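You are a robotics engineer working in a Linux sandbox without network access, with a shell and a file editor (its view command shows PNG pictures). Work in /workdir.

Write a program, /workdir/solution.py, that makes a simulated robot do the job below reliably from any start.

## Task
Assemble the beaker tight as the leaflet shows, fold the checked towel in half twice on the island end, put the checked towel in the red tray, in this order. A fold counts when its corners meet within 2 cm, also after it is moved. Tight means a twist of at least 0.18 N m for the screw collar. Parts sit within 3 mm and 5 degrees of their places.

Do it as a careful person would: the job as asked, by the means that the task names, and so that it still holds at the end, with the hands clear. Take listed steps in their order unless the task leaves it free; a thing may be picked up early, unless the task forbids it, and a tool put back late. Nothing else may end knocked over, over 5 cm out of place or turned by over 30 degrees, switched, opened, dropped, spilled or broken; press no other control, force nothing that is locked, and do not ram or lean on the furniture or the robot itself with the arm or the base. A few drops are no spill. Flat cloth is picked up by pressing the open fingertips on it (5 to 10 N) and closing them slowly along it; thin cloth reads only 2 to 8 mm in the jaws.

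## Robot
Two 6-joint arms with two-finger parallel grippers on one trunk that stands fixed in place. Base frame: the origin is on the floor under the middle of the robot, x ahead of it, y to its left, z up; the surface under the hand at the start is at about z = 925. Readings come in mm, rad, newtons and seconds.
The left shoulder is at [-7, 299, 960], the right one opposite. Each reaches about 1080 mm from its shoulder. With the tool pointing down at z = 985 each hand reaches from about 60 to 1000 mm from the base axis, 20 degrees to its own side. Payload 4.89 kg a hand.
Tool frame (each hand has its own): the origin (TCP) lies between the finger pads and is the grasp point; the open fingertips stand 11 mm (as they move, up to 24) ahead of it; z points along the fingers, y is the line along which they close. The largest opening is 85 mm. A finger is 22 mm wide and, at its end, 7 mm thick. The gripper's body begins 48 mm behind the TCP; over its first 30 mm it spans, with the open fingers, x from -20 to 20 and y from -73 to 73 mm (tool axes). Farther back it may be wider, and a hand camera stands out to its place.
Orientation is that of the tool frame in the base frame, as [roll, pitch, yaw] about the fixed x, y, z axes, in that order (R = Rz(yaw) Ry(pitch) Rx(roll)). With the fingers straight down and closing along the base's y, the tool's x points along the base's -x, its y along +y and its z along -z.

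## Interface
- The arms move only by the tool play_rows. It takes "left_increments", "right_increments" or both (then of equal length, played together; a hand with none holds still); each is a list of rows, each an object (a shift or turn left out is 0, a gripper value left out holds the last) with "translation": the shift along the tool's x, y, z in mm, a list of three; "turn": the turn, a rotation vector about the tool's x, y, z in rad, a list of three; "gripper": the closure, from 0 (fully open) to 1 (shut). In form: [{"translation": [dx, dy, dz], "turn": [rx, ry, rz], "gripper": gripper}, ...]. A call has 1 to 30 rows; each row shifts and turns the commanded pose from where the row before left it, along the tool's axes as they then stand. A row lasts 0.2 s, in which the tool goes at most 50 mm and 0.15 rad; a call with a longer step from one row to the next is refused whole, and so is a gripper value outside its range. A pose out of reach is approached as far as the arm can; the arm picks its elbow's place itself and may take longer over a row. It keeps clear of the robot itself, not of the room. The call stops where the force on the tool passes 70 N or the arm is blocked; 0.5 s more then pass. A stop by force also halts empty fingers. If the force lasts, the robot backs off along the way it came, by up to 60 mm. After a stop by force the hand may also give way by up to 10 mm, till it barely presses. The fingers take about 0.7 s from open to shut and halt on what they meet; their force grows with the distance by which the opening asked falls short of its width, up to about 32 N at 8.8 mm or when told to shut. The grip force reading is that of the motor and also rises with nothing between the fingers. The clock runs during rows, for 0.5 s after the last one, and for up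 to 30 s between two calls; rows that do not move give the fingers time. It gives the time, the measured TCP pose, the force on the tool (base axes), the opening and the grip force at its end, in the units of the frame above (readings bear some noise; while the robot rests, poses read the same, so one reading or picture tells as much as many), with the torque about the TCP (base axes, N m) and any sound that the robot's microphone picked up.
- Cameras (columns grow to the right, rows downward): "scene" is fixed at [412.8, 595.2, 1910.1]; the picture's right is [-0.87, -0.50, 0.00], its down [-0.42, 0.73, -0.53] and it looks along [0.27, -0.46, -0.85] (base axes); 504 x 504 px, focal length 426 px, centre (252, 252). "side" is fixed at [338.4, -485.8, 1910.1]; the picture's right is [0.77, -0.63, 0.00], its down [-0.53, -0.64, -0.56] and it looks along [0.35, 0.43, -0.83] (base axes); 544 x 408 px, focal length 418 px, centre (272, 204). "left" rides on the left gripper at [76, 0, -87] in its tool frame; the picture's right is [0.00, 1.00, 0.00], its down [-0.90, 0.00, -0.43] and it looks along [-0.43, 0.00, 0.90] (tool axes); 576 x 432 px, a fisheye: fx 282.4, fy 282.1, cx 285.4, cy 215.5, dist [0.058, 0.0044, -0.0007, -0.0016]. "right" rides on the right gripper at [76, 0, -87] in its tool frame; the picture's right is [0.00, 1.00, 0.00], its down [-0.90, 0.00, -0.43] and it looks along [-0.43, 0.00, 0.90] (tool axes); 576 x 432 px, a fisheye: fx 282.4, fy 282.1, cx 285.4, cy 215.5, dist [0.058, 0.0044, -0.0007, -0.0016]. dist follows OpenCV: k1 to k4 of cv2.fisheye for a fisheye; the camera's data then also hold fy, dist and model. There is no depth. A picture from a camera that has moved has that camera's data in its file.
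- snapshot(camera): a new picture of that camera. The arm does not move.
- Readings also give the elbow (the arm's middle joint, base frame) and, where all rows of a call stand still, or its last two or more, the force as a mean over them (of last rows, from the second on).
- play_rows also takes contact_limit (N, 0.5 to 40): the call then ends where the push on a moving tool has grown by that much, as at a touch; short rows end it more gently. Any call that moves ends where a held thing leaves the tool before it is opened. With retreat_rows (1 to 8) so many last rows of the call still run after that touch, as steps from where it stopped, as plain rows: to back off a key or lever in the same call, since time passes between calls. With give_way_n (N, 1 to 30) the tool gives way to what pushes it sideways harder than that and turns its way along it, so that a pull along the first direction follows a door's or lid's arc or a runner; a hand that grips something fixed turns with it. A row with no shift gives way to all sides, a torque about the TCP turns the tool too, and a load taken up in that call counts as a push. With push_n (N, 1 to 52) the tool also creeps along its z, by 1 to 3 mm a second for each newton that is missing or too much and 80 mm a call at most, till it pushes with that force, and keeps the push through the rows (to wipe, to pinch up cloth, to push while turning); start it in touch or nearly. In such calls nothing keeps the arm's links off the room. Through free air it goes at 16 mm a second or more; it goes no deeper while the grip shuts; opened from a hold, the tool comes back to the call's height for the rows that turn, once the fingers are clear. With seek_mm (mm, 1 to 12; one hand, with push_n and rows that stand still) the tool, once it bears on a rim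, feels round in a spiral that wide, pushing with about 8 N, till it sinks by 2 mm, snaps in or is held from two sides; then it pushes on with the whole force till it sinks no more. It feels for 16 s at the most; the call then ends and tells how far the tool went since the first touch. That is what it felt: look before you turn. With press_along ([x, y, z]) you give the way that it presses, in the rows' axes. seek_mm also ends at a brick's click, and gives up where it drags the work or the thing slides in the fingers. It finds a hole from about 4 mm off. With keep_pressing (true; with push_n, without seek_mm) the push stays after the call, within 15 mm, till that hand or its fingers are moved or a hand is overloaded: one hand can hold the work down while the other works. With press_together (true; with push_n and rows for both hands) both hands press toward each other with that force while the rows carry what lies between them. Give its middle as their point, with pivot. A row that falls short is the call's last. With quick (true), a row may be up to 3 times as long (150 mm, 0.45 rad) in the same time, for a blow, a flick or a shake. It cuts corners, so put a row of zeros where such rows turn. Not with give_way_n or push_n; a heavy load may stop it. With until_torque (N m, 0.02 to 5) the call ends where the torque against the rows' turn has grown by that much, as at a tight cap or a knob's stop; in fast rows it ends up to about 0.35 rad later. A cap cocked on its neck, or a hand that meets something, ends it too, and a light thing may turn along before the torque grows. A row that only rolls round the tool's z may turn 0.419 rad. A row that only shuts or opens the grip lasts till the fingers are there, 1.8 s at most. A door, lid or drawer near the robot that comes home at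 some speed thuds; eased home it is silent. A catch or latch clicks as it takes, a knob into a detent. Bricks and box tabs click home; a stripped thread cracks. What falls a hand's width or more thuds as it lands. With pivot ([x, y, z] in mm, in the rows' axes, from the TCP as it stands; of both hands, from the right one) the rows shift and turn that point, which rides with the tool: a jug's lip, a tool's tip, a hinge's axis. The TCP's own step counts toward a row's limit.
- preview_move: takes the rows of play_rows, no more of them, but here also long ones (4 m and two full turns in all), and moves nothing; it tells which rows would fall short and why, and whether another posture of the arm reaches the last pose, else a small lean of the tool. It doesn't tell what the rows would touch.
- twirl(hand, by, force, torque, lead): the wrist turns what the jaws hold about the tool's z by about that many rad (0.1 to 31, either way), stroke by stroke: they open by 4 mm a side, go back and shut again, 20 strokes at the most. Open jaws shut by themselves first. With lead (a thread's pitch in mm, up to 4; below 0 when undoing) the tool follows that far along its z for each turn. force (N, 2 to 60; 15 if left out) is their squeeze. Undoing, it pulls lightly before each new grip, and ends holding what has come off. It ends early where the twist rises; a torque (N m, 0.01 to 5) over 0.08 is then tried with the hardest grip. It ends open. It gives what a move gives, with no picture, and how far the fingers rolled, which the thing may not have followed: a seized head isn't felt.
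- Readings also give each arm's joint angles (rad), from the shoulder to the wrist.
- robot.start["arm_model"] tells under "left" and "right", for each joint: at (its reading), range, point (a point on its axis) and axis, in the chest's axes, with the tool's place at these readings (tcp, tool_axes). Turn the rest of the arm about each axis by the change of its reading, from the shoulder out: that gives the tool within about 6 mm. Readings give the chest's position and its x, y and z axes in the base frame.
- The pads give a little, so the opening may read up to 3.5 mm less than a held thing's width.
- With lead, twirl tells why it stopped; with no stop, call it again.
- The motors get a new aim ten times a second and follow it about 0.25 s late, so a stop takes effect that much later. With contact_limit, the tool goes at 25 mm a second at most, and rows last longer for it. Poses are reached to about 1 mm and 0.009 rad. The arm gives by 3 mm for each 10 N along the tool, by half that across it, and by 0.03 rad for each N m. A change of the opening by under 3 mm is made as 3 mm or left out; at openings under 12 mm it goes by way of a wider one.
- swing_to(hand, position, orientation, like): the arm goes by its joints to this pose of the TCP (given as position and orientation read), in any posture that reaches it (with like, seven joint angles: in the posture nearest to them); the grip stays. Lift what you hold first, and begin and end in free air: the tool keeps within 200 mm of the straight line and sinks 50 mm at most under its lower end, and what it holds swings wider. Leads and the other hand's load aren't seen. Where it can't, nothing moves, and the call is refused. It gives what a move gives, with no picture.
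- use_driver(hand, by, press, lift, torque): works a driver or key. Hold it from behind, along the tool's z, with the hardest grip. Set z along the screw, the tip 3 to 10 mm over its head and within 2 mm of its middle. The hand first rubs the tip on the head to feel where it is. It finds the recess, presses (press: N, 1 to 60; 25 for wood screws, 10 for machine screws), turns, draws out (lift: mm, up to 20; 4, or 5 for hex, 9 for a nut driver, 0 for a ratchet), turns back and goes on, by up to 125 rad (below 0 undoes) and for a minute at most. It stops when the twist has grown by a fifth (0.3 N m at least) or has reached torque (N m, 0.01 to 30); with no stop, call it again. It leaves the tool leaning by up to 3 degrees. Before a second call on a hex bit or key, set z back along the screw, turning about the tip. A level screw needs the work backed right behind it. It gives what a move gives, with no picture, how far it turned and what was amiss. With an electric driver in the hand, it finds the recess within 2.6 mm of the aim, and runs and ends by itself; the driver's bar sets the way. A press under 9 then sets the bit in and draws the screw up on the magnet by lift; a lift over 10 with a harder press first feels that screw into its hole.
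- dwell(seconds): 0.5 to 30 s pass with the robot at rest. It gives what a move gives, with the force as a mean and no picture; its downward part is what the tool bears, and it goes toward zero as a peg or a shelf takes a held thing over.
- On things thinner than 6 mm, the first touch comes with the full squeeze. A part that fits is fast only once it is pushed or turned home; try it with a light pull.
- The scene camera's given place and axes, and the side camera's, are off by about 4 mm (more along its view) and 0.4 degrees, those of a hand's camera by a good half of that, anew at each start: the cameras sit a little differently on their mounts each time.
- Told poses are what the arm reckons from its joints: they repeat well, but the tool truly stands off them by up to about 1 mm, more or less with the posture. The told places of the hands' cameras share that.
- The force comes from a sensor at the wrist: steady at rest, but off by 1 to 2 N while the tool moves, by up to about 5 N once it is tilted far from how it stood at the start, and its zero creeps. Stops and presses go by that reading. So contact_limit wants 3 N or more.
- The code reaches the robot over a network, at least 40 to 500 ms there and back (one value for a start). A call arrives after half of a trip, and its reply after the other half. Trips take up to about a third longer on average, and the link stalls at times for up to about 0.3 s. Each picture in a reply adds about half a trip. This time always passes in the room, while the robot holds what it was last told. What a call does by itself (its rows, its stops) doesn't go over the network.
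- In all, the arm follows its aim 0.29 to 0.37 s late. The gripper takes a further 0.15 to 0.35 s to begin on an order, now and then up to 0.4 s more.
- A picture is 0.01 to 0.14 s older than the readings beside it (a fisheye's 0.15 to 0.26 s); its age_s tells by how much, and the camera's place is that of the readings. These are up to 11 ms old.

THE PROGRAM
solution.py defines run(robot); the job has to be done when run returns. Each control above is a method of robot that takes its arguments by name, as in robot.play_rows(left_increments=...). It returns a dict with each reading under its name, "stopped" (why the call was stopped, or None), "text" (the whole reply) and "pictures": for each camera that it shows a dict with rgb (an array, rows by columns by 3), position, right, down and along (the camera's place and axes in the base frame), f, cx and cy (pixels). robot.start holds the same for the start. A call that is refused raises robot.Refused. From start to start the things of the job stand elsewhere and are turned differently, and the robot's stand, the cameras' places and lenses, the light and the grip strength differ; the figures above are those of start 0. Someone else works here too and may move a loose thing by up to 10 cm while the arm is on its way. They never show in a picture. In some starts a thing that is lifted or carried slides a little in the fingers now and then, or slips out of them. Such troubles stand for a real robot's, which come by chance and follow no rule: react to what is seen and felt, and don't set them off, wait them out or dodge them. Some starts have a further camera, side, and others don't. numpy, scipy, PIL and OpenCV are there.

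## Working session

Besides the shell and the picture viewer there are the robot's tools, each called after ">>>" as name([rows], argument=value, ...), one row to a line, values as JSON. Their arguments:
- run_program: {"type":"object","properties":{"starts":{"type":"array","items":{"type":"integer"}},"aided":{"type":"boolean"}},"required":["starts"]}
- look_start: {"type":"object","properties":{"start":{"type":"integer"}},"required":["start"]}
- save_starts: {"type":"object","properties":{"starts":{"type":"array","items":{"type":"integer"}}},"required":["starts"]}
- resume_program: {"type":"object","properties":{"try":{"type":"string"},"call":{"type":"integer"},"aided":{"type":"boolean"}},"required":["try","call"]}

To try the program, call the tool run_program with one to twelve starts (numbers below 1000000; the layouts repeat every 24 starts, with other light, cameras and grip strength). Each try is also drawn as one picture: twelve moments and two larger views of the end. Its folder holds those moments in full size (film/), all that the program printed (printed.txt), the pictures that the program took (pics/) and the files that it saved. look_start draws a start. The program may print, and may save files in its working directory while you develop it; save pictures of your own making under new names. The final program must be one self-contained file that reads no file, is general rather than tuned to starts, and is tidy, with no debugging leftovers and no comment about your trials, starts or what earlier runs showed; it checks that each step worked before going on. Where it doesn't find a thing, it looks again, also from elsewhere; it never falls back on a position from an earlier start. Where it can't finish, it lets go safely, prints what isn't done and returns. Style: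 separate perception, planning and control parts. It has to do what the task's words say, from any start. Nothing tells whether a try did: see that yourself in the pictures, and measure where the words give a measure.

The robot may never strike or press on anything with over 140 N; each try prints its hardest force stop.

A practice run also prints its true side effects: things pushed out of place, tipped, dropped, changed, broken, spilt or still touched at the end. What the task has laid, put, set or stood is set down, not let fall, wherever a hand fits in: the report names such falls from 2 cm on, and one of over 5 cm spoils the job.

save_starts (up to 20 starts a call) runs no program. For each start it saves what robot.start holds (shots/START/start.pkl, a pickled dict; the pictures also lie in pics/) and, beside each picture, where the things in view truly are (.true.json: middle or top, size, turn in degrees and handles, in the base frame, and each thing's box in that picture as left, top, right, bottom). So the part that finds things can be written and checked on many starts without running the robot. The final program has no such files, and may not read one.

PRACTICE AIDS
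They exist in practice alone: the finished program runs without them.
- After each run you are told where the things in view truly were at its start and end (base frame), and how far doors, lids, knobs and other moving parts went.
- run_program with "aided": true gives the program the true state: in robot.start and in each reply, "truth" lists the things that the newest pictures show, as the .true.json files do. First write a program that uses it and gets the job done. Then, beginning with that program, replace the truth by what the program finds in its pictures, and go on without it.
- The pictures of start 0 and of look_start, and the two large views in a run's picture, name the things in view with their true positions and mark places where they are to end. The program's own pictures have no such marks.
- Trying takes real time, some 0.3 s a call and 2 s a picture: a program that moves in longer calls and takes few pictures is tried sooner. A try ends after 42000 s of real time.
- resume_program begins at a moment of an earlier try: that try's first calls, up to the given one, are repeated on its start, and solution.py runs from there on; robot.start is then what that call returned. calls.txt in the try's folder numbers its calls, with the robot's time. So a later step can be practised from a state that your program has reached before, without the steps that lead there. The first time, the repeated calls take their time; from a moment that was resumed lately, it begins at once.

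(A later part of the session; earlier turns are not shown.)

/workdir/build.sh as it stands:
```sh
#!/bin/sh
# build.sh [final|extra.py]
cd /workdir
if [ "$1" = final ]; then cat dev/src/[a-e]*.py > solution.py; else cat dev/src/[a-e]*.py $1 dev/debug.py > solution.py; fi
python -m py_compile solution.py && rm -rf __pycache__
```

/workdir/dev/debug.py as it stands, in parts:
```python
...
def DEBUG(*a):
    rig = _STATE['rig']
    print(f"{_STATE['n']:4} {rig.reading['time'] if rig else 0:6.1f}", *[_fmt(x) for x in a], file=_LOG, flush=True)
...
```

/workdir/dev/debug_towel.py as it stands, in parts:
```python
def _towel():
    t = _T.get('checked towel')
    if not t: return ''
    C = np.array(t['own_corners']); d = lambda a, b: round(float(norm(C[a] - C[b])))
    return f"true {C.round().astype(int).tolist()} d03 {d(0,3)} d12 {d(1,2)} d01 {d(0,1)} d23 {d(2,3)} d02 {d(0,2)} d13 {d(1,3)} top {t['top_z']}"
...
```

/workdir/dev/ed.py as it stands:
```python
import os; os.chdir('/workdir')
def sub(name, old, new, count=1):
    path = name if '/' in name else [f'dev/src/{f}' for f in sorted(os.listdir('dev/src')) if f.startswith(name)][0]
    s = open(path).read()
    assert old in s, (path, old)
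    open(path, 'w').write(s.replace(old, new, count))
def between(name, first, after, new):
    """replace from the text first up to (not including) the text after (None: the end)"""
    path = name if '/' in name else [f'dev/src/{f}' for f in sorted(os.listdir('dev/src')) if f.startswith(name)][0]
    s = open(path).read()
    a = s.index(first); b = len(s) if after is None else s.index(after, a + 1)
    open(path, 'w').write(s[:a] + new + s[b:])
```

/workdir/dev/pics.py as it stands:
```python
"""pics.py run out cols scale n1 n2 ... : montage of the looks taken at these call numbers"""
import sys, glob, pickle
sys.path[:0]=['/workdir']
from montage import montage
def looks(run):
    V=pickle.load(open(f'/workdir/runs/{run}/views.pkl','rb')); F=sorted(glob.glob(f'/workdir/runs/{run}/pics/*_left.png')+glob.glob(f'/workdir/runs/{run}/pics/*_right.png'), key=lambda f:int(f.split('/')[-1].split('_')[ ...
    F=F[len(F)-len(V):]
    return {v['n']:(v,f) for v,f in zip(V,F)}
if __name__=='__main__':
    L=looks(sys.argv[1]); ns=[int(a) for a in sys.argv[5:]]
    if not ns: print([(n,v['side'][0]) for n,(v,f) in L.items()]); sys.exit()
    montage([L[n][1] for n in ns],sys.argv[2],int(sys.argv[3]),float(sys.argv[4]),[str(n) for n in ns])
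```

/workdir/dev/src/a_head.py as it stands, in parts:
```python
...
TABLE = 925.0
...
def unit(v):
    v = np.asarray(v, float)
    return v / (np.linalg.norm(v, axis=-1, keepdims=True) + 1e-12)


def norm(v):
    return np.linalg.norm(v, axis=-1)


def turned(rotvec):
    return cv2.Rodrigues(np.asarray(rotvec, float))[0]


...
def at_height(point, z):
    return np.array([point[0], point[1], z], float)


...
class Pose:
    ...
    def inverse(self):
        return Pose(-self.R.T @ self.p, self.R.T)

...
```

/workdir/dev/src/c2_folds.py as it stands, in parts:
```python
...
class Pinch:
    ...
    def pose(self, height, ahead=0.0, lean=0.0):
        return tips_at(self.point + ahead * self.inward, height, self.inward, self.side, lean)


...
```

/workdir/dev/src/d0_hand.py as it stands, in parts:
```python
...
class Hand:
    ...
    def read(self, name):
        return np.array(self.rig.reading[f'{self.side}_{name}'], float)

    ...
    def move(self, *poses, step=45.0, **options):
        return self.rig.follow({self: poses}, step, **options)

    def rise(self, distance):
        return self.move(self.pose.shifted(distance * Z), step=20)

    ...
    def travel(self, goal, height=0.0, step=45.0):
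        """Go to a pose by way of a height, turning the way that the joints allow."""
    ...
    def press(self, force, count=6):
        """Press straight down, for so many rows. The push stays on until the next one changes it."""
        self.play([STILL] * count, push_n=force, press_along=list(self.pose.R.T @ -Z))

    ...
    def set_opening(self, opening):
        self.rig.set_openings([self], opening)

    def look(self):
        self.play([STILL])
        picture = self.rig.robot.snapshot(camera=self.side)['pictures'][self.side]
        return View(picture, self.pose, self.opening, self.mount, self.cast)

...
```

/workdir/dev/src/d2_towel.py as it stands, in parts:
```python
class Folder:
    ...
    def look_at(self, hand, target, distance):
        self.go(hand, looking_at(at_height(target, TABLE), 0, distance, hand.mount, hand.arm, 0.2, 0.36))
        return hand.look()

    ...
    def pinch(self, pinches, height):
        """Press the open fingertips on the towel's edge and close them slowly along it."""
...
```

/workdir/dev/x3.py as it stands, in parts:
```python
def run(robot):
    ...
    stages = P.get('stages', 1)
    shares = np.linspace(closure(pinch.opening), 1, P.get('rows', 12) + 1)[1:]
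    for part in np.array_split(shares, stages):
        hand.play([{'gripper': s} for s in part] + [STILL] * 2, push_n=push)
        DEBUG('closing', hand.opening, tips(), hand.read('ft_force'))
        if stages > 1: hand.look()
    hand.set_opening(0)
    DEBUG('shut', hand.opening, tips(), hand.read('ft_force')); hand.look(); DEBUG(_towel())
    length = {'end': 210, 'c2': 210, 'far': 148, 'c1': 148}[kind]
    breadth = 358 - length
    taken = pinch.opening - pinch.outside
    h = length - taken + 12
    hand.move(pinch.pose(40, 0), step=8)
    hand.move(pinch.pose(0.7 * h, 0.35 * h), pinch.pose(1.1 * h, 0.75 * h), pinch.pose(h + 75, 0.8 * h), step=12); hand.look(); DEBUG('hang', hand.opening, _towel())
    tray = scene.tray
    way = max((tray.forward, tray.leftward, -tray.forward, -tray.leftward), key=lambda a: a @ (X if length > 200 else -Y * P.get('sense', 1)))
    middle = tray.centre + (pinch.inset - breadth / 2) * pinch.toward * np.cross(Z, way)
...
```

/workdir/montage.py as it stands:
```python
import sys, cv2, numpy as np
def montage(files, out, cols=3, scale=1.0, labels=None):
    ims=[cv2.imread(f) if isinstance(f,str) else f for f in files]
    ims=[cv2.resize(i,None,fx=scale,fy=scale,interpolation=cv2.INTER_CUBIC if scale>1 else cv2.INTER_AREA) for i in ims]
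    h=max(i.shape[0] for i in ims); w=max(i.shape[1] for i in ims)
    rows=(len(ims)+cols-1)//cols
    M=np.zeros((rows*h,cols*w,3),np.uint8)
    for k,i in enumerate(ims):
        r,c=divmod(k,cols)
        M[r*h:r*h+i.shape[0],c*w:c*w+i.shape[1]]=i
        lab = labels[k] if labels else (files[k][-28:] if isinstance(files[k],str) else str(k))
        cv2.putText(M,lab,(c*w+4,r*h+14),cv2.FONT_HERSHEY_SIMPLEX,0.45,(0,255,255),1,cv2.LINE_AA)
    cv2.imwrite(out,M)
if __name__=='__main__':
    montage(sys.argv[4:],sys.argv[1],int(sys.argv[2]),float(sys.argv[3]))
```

View /workdir/v/a.png

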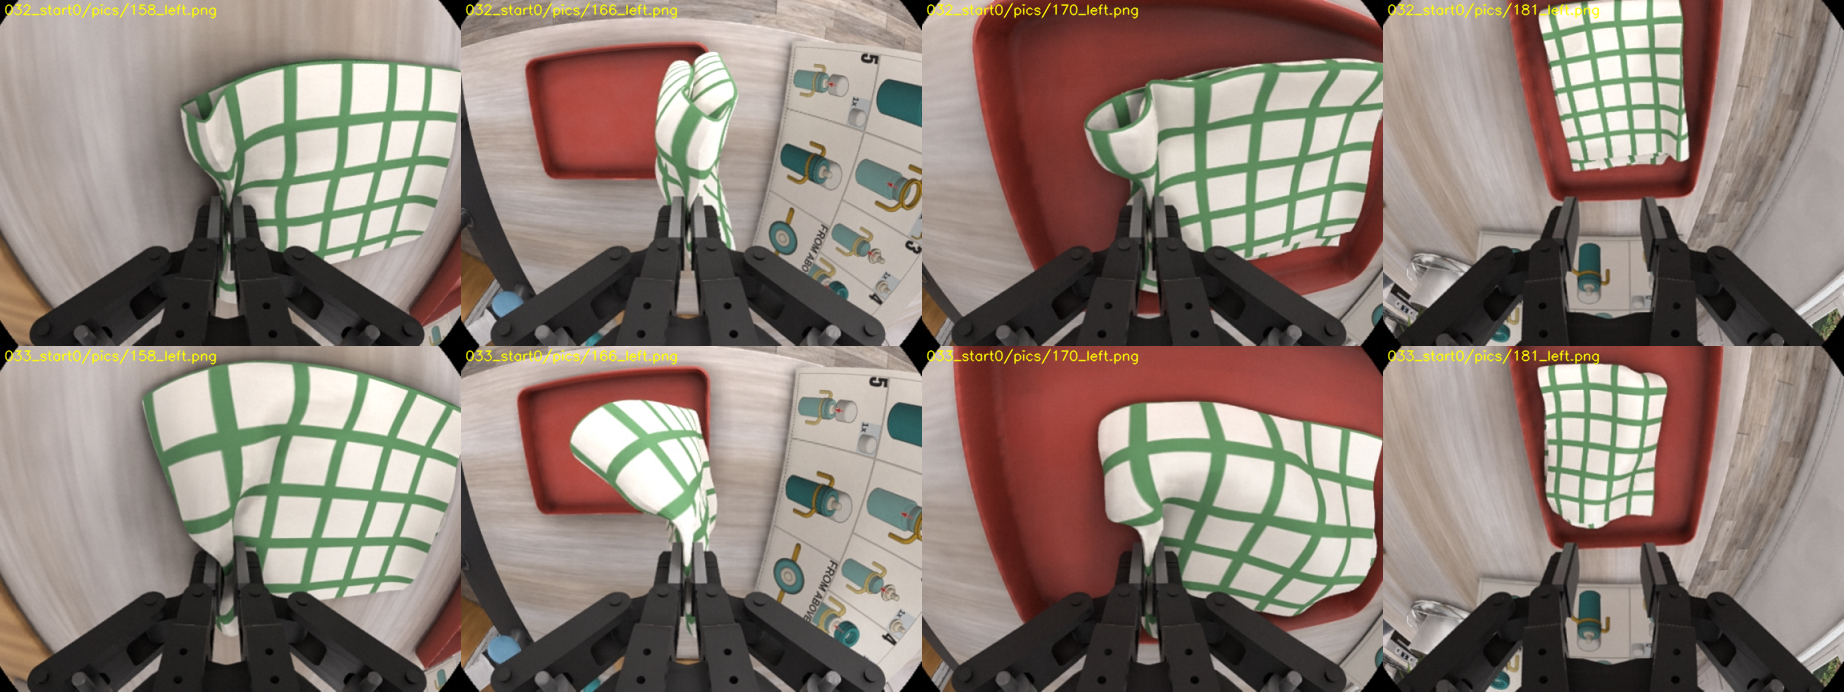

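```bash
cd /workdir && python - <<'E'
exec(open('/workdir/dev/ed.py').read())
between('dev/x3.py', "    length = {'end'", None, '''    frame = Pose(corner - (pinch.opening / 2 - 4) * pinch.inward, np.c_[-lf, -fw, np.cross(-lf, -fw)])   # origin: the corner stack
    hold = frame.inverse()(pinch.point)
    far = np.array([210., 148, 0]); h = norm((far - hold)[:2]); trail = unit((far - hold) * [1, 1, 0])
    trail = turned(P.get('veer', 0) * Z) @ trail
    R0 = frame.R.T @ pinch.pose(0).R
    def at(frame, point, z):
        R = frame.R @ R0
        return Pose(at_height(frame(point), TABLE + z) - 24 * R[:, 2], R)
    hand.move(at(frame, hold, 35), step=8)
    hand.move(*[at(frame, hold + a * h * trail, z * h) for a, z in ((0.3, 0.62), (0.7, 1.0), (0.85, 1.35))], step=12); hand.look(); DEBUG('hang', hand.opening, _towel())
    tray = scene.tray
    way = max((tray.forward, tray.leftward, -tray.forward, -tray.leftward), key=lambda a: a @ X)
    across = np.cross(way, Z) * -np.sign(frame.R[2, 2])
    goal = Pose(tray.centre - 100 * way - 74 * across, np.c_[way, across, frame.R[:, 2]])
    low, slack = P.get('low', 14), P.get('slack', 0)
    path = [(1, 1.35), (1, 1.12), (0.845, 0.96), (0.44, 0.65), (0.1, 0.28)]
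    poses = [at(goal, hold + a * (h + slack) * trail, z * h) for a, z in path] + [at(goal, hold, low)]
    hand.travel(poses[0], poses[0].p[2], 15); hand.look()
    hand.move(*poses[1:], step=8); hand.look(); DEBUG('laid', hand.opening, _towel())
    o, out = P.get('open', 36), -(frame.R.T @ pinch.inward)
    hand.move(at(goal, hold + 10 * out, low), step=8) if P.get('pre') else 0
    hand.set_opening(o); hand.look(); DEBUG('open', _towel())
    stroke = P.get('stroke', pinch.opening - 20)
    hand.move(at(goal, hold + stroke * out, low), step=8)
    hand.rise(60); hand.look(); DEBUG('stroked', _towel())
    def report(tag):
        C = np.array(_T['checked towel']['own_corners']); axes = np.array([-way, -across, Z])
        print(tag, 'gap', norm(C[:, None] - C).max().round(), ((C - C[3]) @ axes.T)[:3].round().astype(int).tolist(), 'top', _T['checked towel']['top_z'] - 929)
        return C
    C = report(spec)
    hand.set_opening(0)
    spot = goal.inverse()(C.mean(0)) + [8, 10, 0]
    hand.move(at(goal, spot, 40), at(goal, spot, 14), step=8); hand.press(8, 8); hand.rise(100); hand.set_opening(50)
    job.look_at(hand, tray.centre, 280); DEBUG('ironed', _towel()); report('ironed')
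''')
E
cat > dev/queue.txt <<'E'
026_start0 110 inset=22,w=80,lean=0.06,out=4,push=10
026_start0 110 kind='tip',w=80,lean=0.06,out=2,push=10
026_start0 110 kind='far',inset=22,w=80,lean=0.06,out=4,push=10,stroke=48
E
./build.sh dev/x3.py
```

```text
(no output)
```

>>> resume_program(try="026_start0", call=110, aided=true)

```text
start 0: the program ran to its end; ended at 294 s after 45 calls; force stops 0; side effects: none; picture: runs/035_start0/film.png
truly, at the start (base frame, mm): beaker cup middle [552.0, -256.0, 990.0], turned 13.0 degrees; handle ring middle [827.0, -219.0, 958.0], turned -179.0 degrees; spout middle [670.0, -317.0, 957.0], turned 119.0 degrees; screw collar middle [589.0, -374.0, 948.0], turned -77.0 degrees; spout cover middle [766.0, -387.0, 959.0], turned -73.0 degrees; checked towel middle [700.0, 63.0, 926.0], its own corners [[551.0, 267.0, 926.0], [550.0, -144.0, 926.0], [850.0, -144.0, 926.0], [848.0, 267.0, 926.0]], 100% lying open; island end top [640.0, -62.0, 925.0], turned -90.0 degrees; tray top [630.0, 393.0, 929.0], turned -87.0 degrees
truly, at the end (base frame, mm): beaker cup middle [436.0, -402.0, 978.0], turned 13.0 degrees; handle ring middle [827.0, -219.0, 958.0], turned -179.0 degrees; spout middle [670.0, -317.0, 957.0], turned 119.0 degrees; screw collar middle [589.0, -374.0, 948.0], turned -77.0 degrees; spout cover middle [766.0, -387.0, 959.0], turned -73.0 degrees; checked towel middle [598.0, 390.0, 935.0], its own corners [[544.0, 451.0, 931.0], [541.0, 444.0, 930.0], [499.0, 445.0, 931.0], [545.0, 444.0, 932.0]], 25% lying open; island end top [640.0, -62.0, 925.0], turned -90.0 degrees; tray top [630.0, 393.0, 929.0], turned -87.0 degrees; red tray middle [630.0, 393.0, 942.0], turned -87.0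 degrees; beaker leaflet middle [996.0, 318.0, 1058.0], turned -90.0 degrees; orange t-shirt middle [661.0, -539.0, 955.0], its own corners (two of the hem, then the upper outer ends) [[629.0, -550.0, 934.0], [655.0, -557.0, 926.0], [719.0, -625.0, 926.0], [634.0, -439.0, 927.0]], the middle of its top edge [705.0, -522.0, 927.0], 21% lying open
inset=22,w=80,lean=0.06,out=4,push=10 gap 36.0 [[2, 7, -1], [4, 0, -2], [36, -2, -2]] top 35.0
ironed gap 46.0 [[1, 7, -1], [4, 0, -2], [46, 3, -1]] top 22.0
```

>>> resume_program(try="026_start0", call=110, aided=true)

```text
start 0: the program ran to its end; ended at 296 s after 45 calls; force stops 0; side effects: none; picture: runs/036_start0/film.png
truly, at the start (base frame, mm): beaker cup middle [552.0, -256.0, 990.0], turned 13.0 degrees; handle ring middle [827.0, -219.0, 958.0], turned -179.0 degrees; spout middle [670.0, -317.0, 957.0], turned 119.0 degrees; screw collar middle [589.0, -374.0, 948.0], turned -77.0 degrees; spout cover middle [766.0, -387.0, 959.0], turned -73.0 degrees; checked towel middle [700.0, 63.0, 926.0], its own corners [[551.0, 267.0, 926.0], [550.0, -144.0, 926.0], [850.0, -144.0, 926.0], [848.0, 267.0, 926.0]], 100% lying open; island end top [640.0, -62.0, 925.0], turned -90.0 degrees; tray top [630.0, 393.0, 929.0], turned -87.0 degrees
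truly, at the end (base frame, mm): beaker cup middle [436.0, -402.0, 978.0], turned 13.0 degrees; handle ring middle [827.0, -219.0, 958.0], turned -179.0 degrees; spout middle [670.0, -317.0, 957.0], turned 119.0 degrees; screw collar middle [589.0, -374.0, 948.0], turned -77.0 degrees; spout cover middle [766.0, -387.0, 959.0], turned -73.0 degrees; checked towel middle [632.0, 386.0, 933.0], its own corners [[532.0, 440.0, 931.0], [529.0, 443.0, 932.0], [532.0, 441.0, 934.0], [535.0, 443.0, 930.0]], 26% lying open; island end top [640.0, -62.0, 925.0], turned -90.0 degrees; tray top [630.0, 393.0, 929.0], turned -87.0 degrees; red tray middle [630.0, 393.0, 942.0], turned -87.0 degrees; beaker leaflet middle [996.0, 318.0, 1058.0], turned -90.0 degrees; orange t-shirt middle [661.0, -539.0, 955.0], its own corners (two of the hem, then the upper outer ends) [[629.0, -550.0, 934.0], [655.0, -557.0, 926.0], [719.0, -625.0, 926.0], [634.0, -439.0, 927.0]], the middle of its top edge [705.0, -522.0, 927.0], 21% lying open
kind='tip',w=80,lean=0.06,out=2,push=10 gap 5.0 [[2, -3, 1], [5, 0, 1], [3, -2, 4]] top 23.0
ironed gap 6.0 [[3, -3, 1], [6, 0, 2], [3, -2, 4]] top 23.0
```

>>> resume_program(try="026_start0", call=110, aided=true)

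```text
start 0: the program ran to its end; ended at 293 s after 43 calls; force stops 0; side effects: none; picture: runs/037_start0/film.png
truly, at the start (base frame, mm): beaker cup middle [552.0, -256.0, 990.0], turned 13.0 degrees; handle ring middle [827.0, -219.0, 958.0], turned -179.0 degrees; spout middle [670.0, -317.0, 957.0], turned 119.0 degrees; screw collar middle [589.0, -374.0, 948.0], turned -77.0 degrees; spout cover middle [766.0, -387.0, 959.0], turned -73.0 degrees; checked towel middle [700.0, 63.0, 926.0], its own corners [[551.0, 267.0, 926.0], [550.0, -144.0, 926.0], [850.0, -144.0, 926.0], [848.0, 267.0, 926.0]], 100% lying open; island end top [640.0, -62.0, 925.0], turned -90.0 degrees; tray top [630.0, 393.0, 929.0], turned -87.0 degrees
truly, at the end (base frame, mm): beaker cup middle [436.0, -402.0, 978.0], turned 13.0 degrees; handle ring middle [827.0, -219.0, 958.0], turned -179.0 degrees; spout middle [670.0, -317.0, 957.0], turned 119.0 degrees; screw collar middle [589.0, -374.0, 948.0], turned -77.0 degrees; spout cover middle [766.0, -387.0, 959.0], turned -73.0 degrees; checked towel middle [613.0, 373.0, 939.0], its own corners [[529.0, 435.0, 930.0], [546.0, 468.0, 930.0], [546.0, 466.0, 932.0], [534.0, 421.0, 930.0]], 24% lying open; island end top [640.0, -62.0, 925.0], turned -90.0 degrees; tray top [630.0, 393.0, 929.0], turned -87.0 degrees; red tray middle [630.0, 393.0, 942.0], turned -87.0 degrees; beaker leaflet middle [996.0, 318.0, 1058.0], turned -90.0 degrees; orange t-shirt middle [661.0, -539.0, 955.0], its own corners (two of the hem, then the upper outer ends) [[629.0, -550.0, 934.0], [655.0, -557.0, 926.0], [719.0, -625.0, 926.0], [634.0, -439.0, 927.0]], the middle of its top edge [705.0, -522.0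, 927.0], 21% lying open
kind='far',inset=22,w=80,lean=0.06,out=4,push=10,stroke=48 gap 32.0 [[1, 20, 0], [-8, 31, 3], [-4, 23, 20]] top 48.0
ironed gap 49.0 [[4, 14, 0], [-14, 46, 0], [-14, 44, 2]] top 48.0
```

```bash
cd /workdir; for r in 036; do grep -h "hang\|laid\|open \|stroked\|shut\|pressed\|true" runs/${r}_start0/log.txt | cut -c12-200; echo; done; python - <<'E'
import sys, cv2
sys.path[:0]=['/workdir','/workdir/dev']
from montage import montage
from pics import looks
F=[]
L=looks('036_start0'); F=[L[k][1] for k in list(L)[2:]]
montage(F,'v/a.png',4,0.8)
E
```

```text
 true [[596, 204, 928], [593, 206, 929], [590, 202, 936], [598, 205, 926]] d03 3 d12 9 d01 4 d23 13 d02 10 d13 6 top 945.0
 pressed (3.50, -0.40) [-0.5  2.3  9.8] [ 250. -350.   90.]
 shut 8.40 (2.70, 2.20) [-1.  -1.8 11. ]
 true [[573, 180, 931], [571, 182, 931], [574, 181, 954], [576, 177, 927]] d03 6 d12 23 d01 3 d23 27 d02 23 d13 8 top 968.0
 hang 5.10 true [[488, 46, 1179], [486, 48, 1178], [488, 46, 1203], [491, 43, 1174]] d03 7 d12 25 d01 3 d23 29 d02 24 d13 8 top 1217.0
 laid 5.10 true [[576, 406, 943], [573, 403, 943], [576, 406, 968], [580, 409, 939]] d03 6 d12 25 d01 4 d23 29 d02 25 d13 10 top 981.0
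 open true [[564, 414, 946], [562, 413, 945], [562, 411, 982], [567, 420, 939]] d03 10 d12 37 d01 2 d23 44 d02 36 d13 10 top 984.0
 stroked true [[533, 440, 931], [530, 443, 931], [532, 441, 934], [535, 443, 930]] d03 4 d12 4 d01 4 d23 5 d02 3 d13 5 top 952.0
 ironed true [[532, 440, 931], [529, 443, 932], [532, 441, 934], [535, 443, 930]] d03 4 d12 4 d01 4 d23 5 d02 3 d13 6 top 952.0
```

View /workdir/v/a.png

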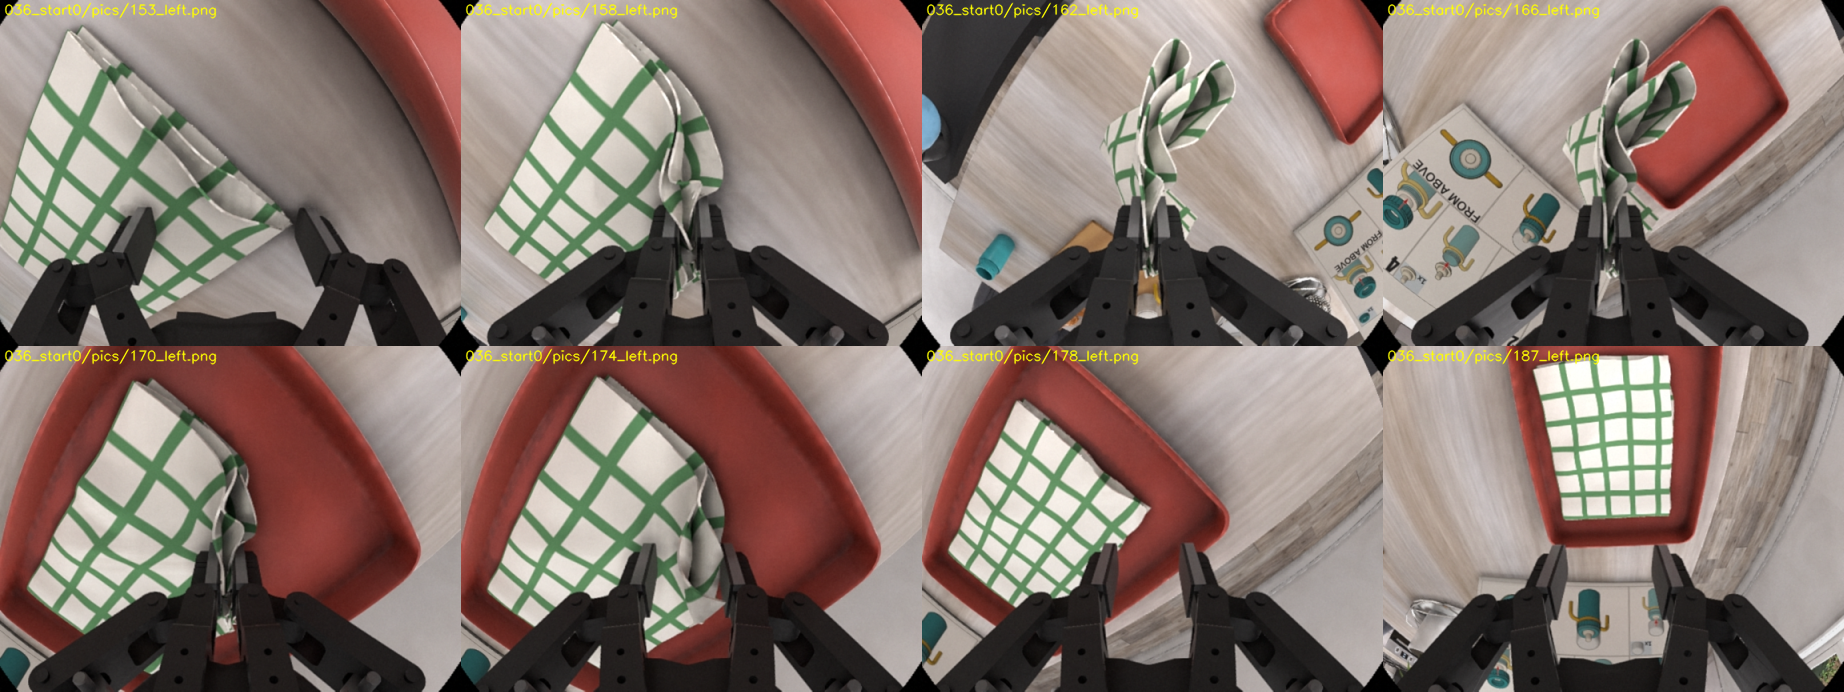

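```bash
cd /workdir; grep -v "search\|follow\|support\|held \|lowered" runs/026_start5/log.txt | tail -28 | cut -c1-220; sed -n 84,96p runs/026_start5/calls.txt | cut -c1-200; python dev/pics.py 026_start5 v/a.png 3 1; grep -il "left the tool" runs/*/log.txt runs/*/printed.txt
```

```text
  81  161.6 == CHECK towel
  87  173.0   corner [ 660.7 -304.2] -> [ 666.9 -304.2] err [ 6.9 -0.2  1. ]
  90  183.8 pinch right 0.00 [ 598.  -288.3]
  91  185.2 TROUBLE in carry the towel has left the fingers
  91  185.2 CRASH
Traceback (most recent call last):
  File "solution.py", line 1703, in run
    try: _run(_Spy(robot))
         ~~~~^^^^^^^^^^^^^
  File "solution.py", line 1591, in run
    Folder(rig, scene).finish()
    ~~~~~~~~~~~~~~~~~~~~~~~~~^^
  File "solution.py", line 1566, in finish
    self.fold_across(towel)
    ~~~~~~~~~~~~~~~~^^^^^^^
  File "solution.py", line 1543, in fold_across
    self.fold({hand: Pinch(corners[1], inward, 1, towel.size[0] / 2 - 5, 1, 46)}, towel.size[1], 50, 2)
    ~~~~~~~~~^^^^^^^^^^^^^^^^^^^^^^^^^^^^^^^^^^^^^^^^^^^^^^^^^^^^^^^^^^^^^^^^^^^^^^^^^^^^^^^^^^^^^^^^^^
  File "solution.py", line 1510, in fold
    self.carry({hand: [pinch.pose(low + 6, -10)] for hand, pinch in pinches.items()}, 8)
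    ~~~~~~~~~~^^^^^^^^^^^^^^^^^^^^^^^^^^^^^^^^^^^^^^^^^^^^^^^^^^^^^^^^^^^^^^^^^^^^^^^^^^
  File "solution.py", line 1636, in g
    try: r = f(s, *a, **k)
             ~^^^^^^^^^^^^
  File "solution.py", line 1479, in carry
    raise Trouble('the towel has left the fingers')
<run_path>.Trouble: the towel has left the fingers
  91  185.2 end; real s 304.35
84 170.1 s play_rows
85 171.9 s play_rows
86 173.0 s play_rows
87 173.1 s snapshot
88 175.1 s play_rows
89 182.8 s play_rows
90 183.8 s play_rows
91 185.2 s play_rows
[(4, 'l'), (8, 'r'), (11, 'r'), (14, 'r'), (17, 'r'), (20, 'r'), (24, 'r'), (29, 'r'), (37, 'r'), (40, 'r'), (49, 'r'), (52, 'l'), (59, 'r'), (61, 'l'), (69, 'r'), (71, 'l'), (78, 'r'), (81, 'l'), (87, 'r')]
runs/010_start0/log.txt
runs/011_start0/log.txt
runs/012_start24/log.txt
runs/018_start0/log.txt
runs/026_start2/log.txt
runs/026_start5/log.txt
```

View /workdir/runs/026_start5/film.png

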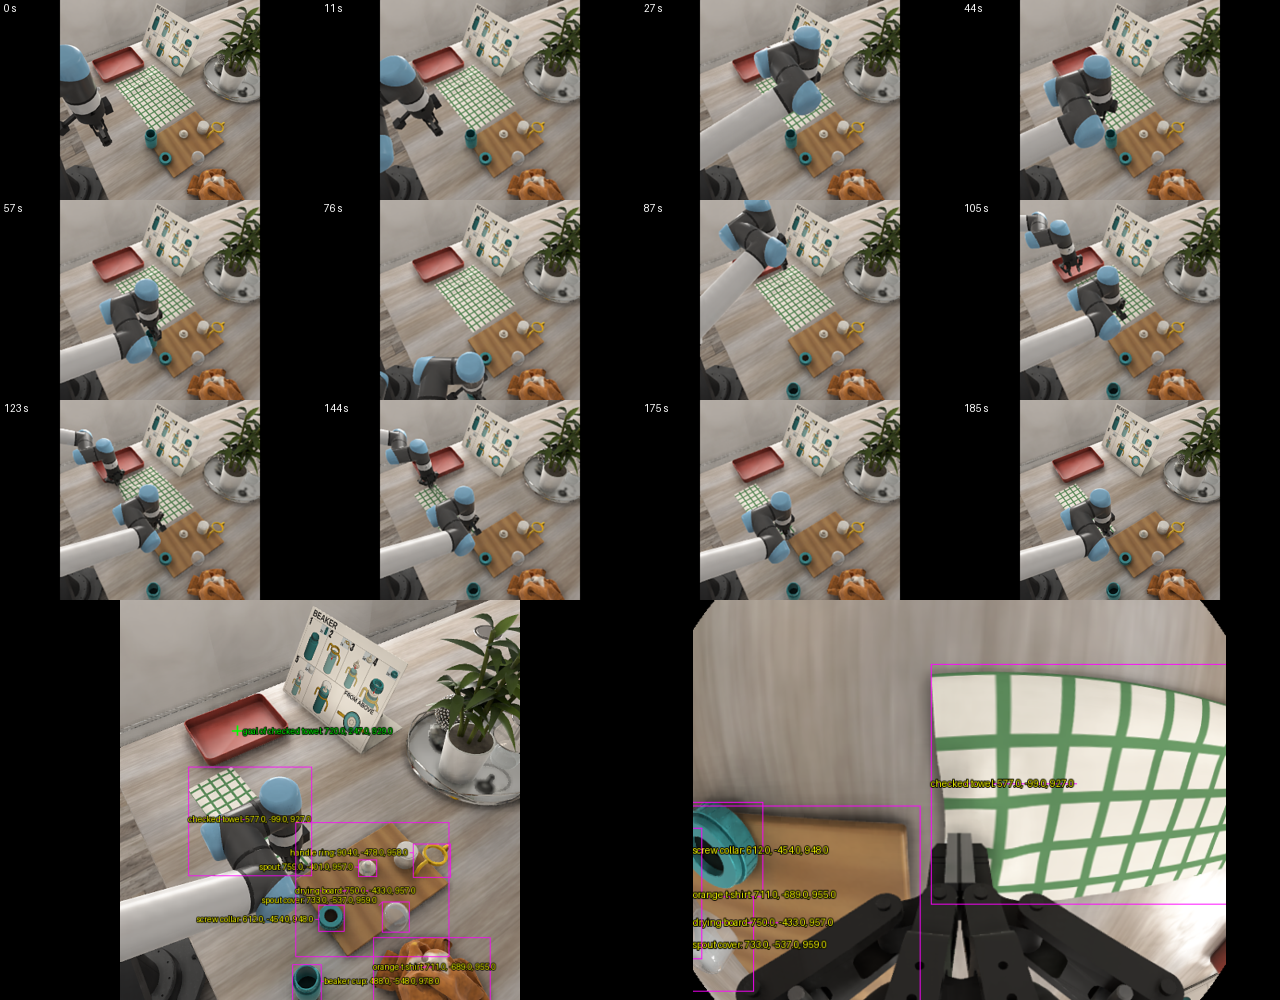

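```bash
cd /workdir && for r in 026_start2 026_start5 018_start0; do echo == $r; grep -B4 -A6 "left the tool" runs/$r/log.txt | cut -c1-200 | head -30; done; grep -h "pinch\|carry" runs/026_start{3,6,9,10}/log.txt | cut -c1-110 | awk '{printf "%s | ", $0; if (NR%2==0) print ""}' | cut -c1-230 | head -30
```

```text
== 026_start2
  58   97.2     true [[536, 332, 926], [517, -79, 926], [817, -92, 926], [833, 319, 926]] d03 297 d12 300 d01 411 d23 411 d02 509 d13 508 top 939.0
  58   97.2 == CHECK towel
  65  112.8   corner [518.7 -79.4] -> [518.4 -79.8] err [ 1.4 -0.8  1. ]
  67  114.1   corner [539.3 329.6] -> [533.7 321.3] err [ -2.3 -10.7   1. ]
  69  116.1   !! stopped in row 12 (left hand): the held thing left the tool; the commanded pose is now the
  70  127.2 pinch right 2.70 [538.7 -62.3] left 2.30 [553.2 302.6]
  71  129.0   carry 2.70 [528.2 -65.5  27.5] 2.30 [542.8 307.1  27.6]
  72  133.8   carry 2.70 [340.4 -59.7  22.1] 2.30 [352.5 313.4  22.4]
  73  138.1   carry 2.70 [466.6 -65.  113.1] 2.30 [480.7 309.7 113.9]
  77  140.3   corner [593.  -86.2] -> [601.9 -86.7] err [2.9 0.3 1. ]
  77  140.3   corner [608.5 322.9] -> [612.3 329.3] err [ 1.3 -0.7  1. ]
== 026_start5
  81  161.6     true [[632, 113, 928], [660, -300, 937], [660, -304, 926], [632, 112, 926]] d03 2 d12 12 d01 414 d23 417 d02 418 d13 413 top 937.0
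  81  161.6 == CHECK towel
  87  173.0   corner [ 660.7 -304.2] -> [ 666.9 -304.2] err [ 6.9 -0.2  1. ]
  90  183.8 pinch right 0.00 [ 598.  -288.3]
  91  183.8   !! stopped in row 4 (right hand): the held thing left the tool; the commanded pose is now the
  91  185.2 TROUBLE in carry the towel has left the fingers
  91  185.2 CRASH
Traceback (most recent call last):
  File "solution.py", line 1703, in run
    try: _run(_Spy(robot))
         ~~~~^^^^^^^^^^^^^
== 018_start0
 217  365.5 press 15 [ 0.4 -0.7  5.2] 
 218  367.9 press 30 [ 0.7 -0.3  4.5] 
 219  370.2 press 42 [0.4 0.1 3.9] 
 220  372.5 press 52 [0.9 0.2 3.6] 
 221  372.5   !! stopped in row 4 (right hand): the held thing left the tool; the commanded pose is now the measured one
 221  373.9 end; real s 369.41
  65  124.4 pinch right 2.50 [692.9 -81.6] left 2.80 [689.3 296. ] |   66  126.2   carry 2.50 [681.9 -85.9  24.6] 2.80 [677.6 299.7  23.8] | 
  67  132.2   carry 2.50 [431.9 -87.   21.8] 2.80 [428.2 297.   21.2] |   68  136.4   carry 2.50 [560.4 -86.3 113.8] 2.80 [556.1 298.9 114.2] | 
  73  143.3   carry 2.50 [653.2 -87.5   7.5] 2.80 [646.4 298.3   7.3] |   91  182.1 pinch left 5.90 [631.8 -83.3] | 
  92  184.1   carry 5.90 [631.4 -93.9  35.6] |   93  186.1   carry 5.90 [ 632.9 -133.5   33.8] | 
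  94  191.4   carry 5.90 [627.3  53.1 166.7] |   97  198.7   carry 5.90 [621.2 206.2  12. ] | 
 115  232.9 pinch left 5.30 [628.4 227. ] |  116  234.9   carry 3.10 [627.3 226.8  35.9] | 
 117  240.3   carry 3.10 [631.2  88.7 234.8] |     way = laying_way(scene.tray, pinch.side, hand.arm) | 
  69  126.0 pinch right 2.90 [ 569.6 -276.4] left 2.90 [570.8 100.6] |   70  127.7   carry 2.90 [ 556.9 -280.2   25.1] 2.90 [559.4 105.   24.7] | 
  71  133.1   carry 2.90 [ 341.6 -276.8   21.1] 2.90 [343.9 109.5  21.7] |   72  137.2   carry 2.90 [ 468.1 -279.1  112.5] 2.90 [470.3 107.5 113. ] | 
  77  143.9   carry 2.90 [ 563.6 -280.4    8.2] 2.90 [564.5 103.9   8.2] |   95  184.8 pinch right 7.20 [ 534.7 -276.8] | 
  96  186.8   carry 7.20 [ 532.8 -287.7   36.6] |   97  188.5   carry 7.20 [ 533.8 -327.7   34.6] | 
  98  193.8   carry 7.20 [ 534.7 -140.1  166.7] |  101  201.1   carry 7.20 [533.3  12.8  12.1] | 
 119  240.0 pinch left 7.50 [542.4  33.4] |  120  241.9   carry 2.90 [541.4  34.2  36.9] | 
 121  247.2   carry 2.90 [ 538.8 -105.7  234. ] |  130  268.5   carry 2.90 [634.5 264.7  19.5] | 
  69  125.6 pinch right 2.80 [ 562.6 -110.5] left 3.20 [568.9 266.4] |   70  127.5   carry 2.80 [ 550.7 -114.5   24.7] 2.80 [556.3 270.2  24.9] | 
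  71  132.9   carry 2.80 [ 339.9 -110.    22.6] 2.80 [345.5 275.3  21.4] |   72  137.2   carry 2.80 [ 467.3 -112.9  113.7] 2.80 [473.2 272.9 114. ] | 
  77  144.3   carry 2.80 [ 561.5 -113.3    7.4] 2.80 [563.3 269.7   7.6] |   95  187.4 pinch left 6.80 [ 536.3 -110.8] | 
  96  189.7   carry 6.40 [ 535.8 -121.    36. ] |   97  191.8   carry 6.40 [ 535.1 -161.4   34.4] | 
  98  197.2   carry 6.40 [537.3  24.8 167.2] |  101  204.6   carry 6.80 [535.  180.8  12.4] | 
 119  240.5 pinch left 7.20 [542.6 199.2] |  120  242.6   carry 3.60 [540.4 199.   36.3] | 
 121  248.1   carry 3.60 [539.3  58.9 234.9] |  130  269.9   carry 3.60 [617.1 423.2  20. ] | 
  65  118.0 pinch right 2.60 [ 620.5 -277.1] left 2.30 [620.8  99.5] |   66  119.7   carry 2.60 [ 608.6 -281.6   24.8] 2.30 [608.7 103.4  24.1] | 
  67  125.2   carry 2.60 [ 382.9 -281.7   21.7] 2.30 [384.  103.8  22.2] |   68  129.2   carry 2.60 [ 512.  -280.8  113.8] 2.30 [511.2 103.7 113.1] | 
  73  135.6   carry 2.60 [ 603.5 -282.1    7.8] 2.30 [599.4 101.1   8.6] |   91  171.2 pinch right 6.30 [ 577.6 -279.6] | 
  92  173.1   carry 6.30 [ 576.9 -290.2   36.2] |   93  174.7   carry 6.30 [ 577.7 -329.3   34.2] | 
  94  180.2   carry 6.30 [ 576.4 -143.   166.6] |   97  187.1   carry 6.30 [574.5  12.7  11. ] | 
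 115  224.0 pinch left 6.90 [585.   31.6] |  116  225.9   carry 3.30 [584.2  32.3  35.7] | 
 117  231.2   carry 3.30 [ 585.4 -107.1  235.5] |  126  251.6   carry 3.30 [564.1 265.1  20.5] | 
```

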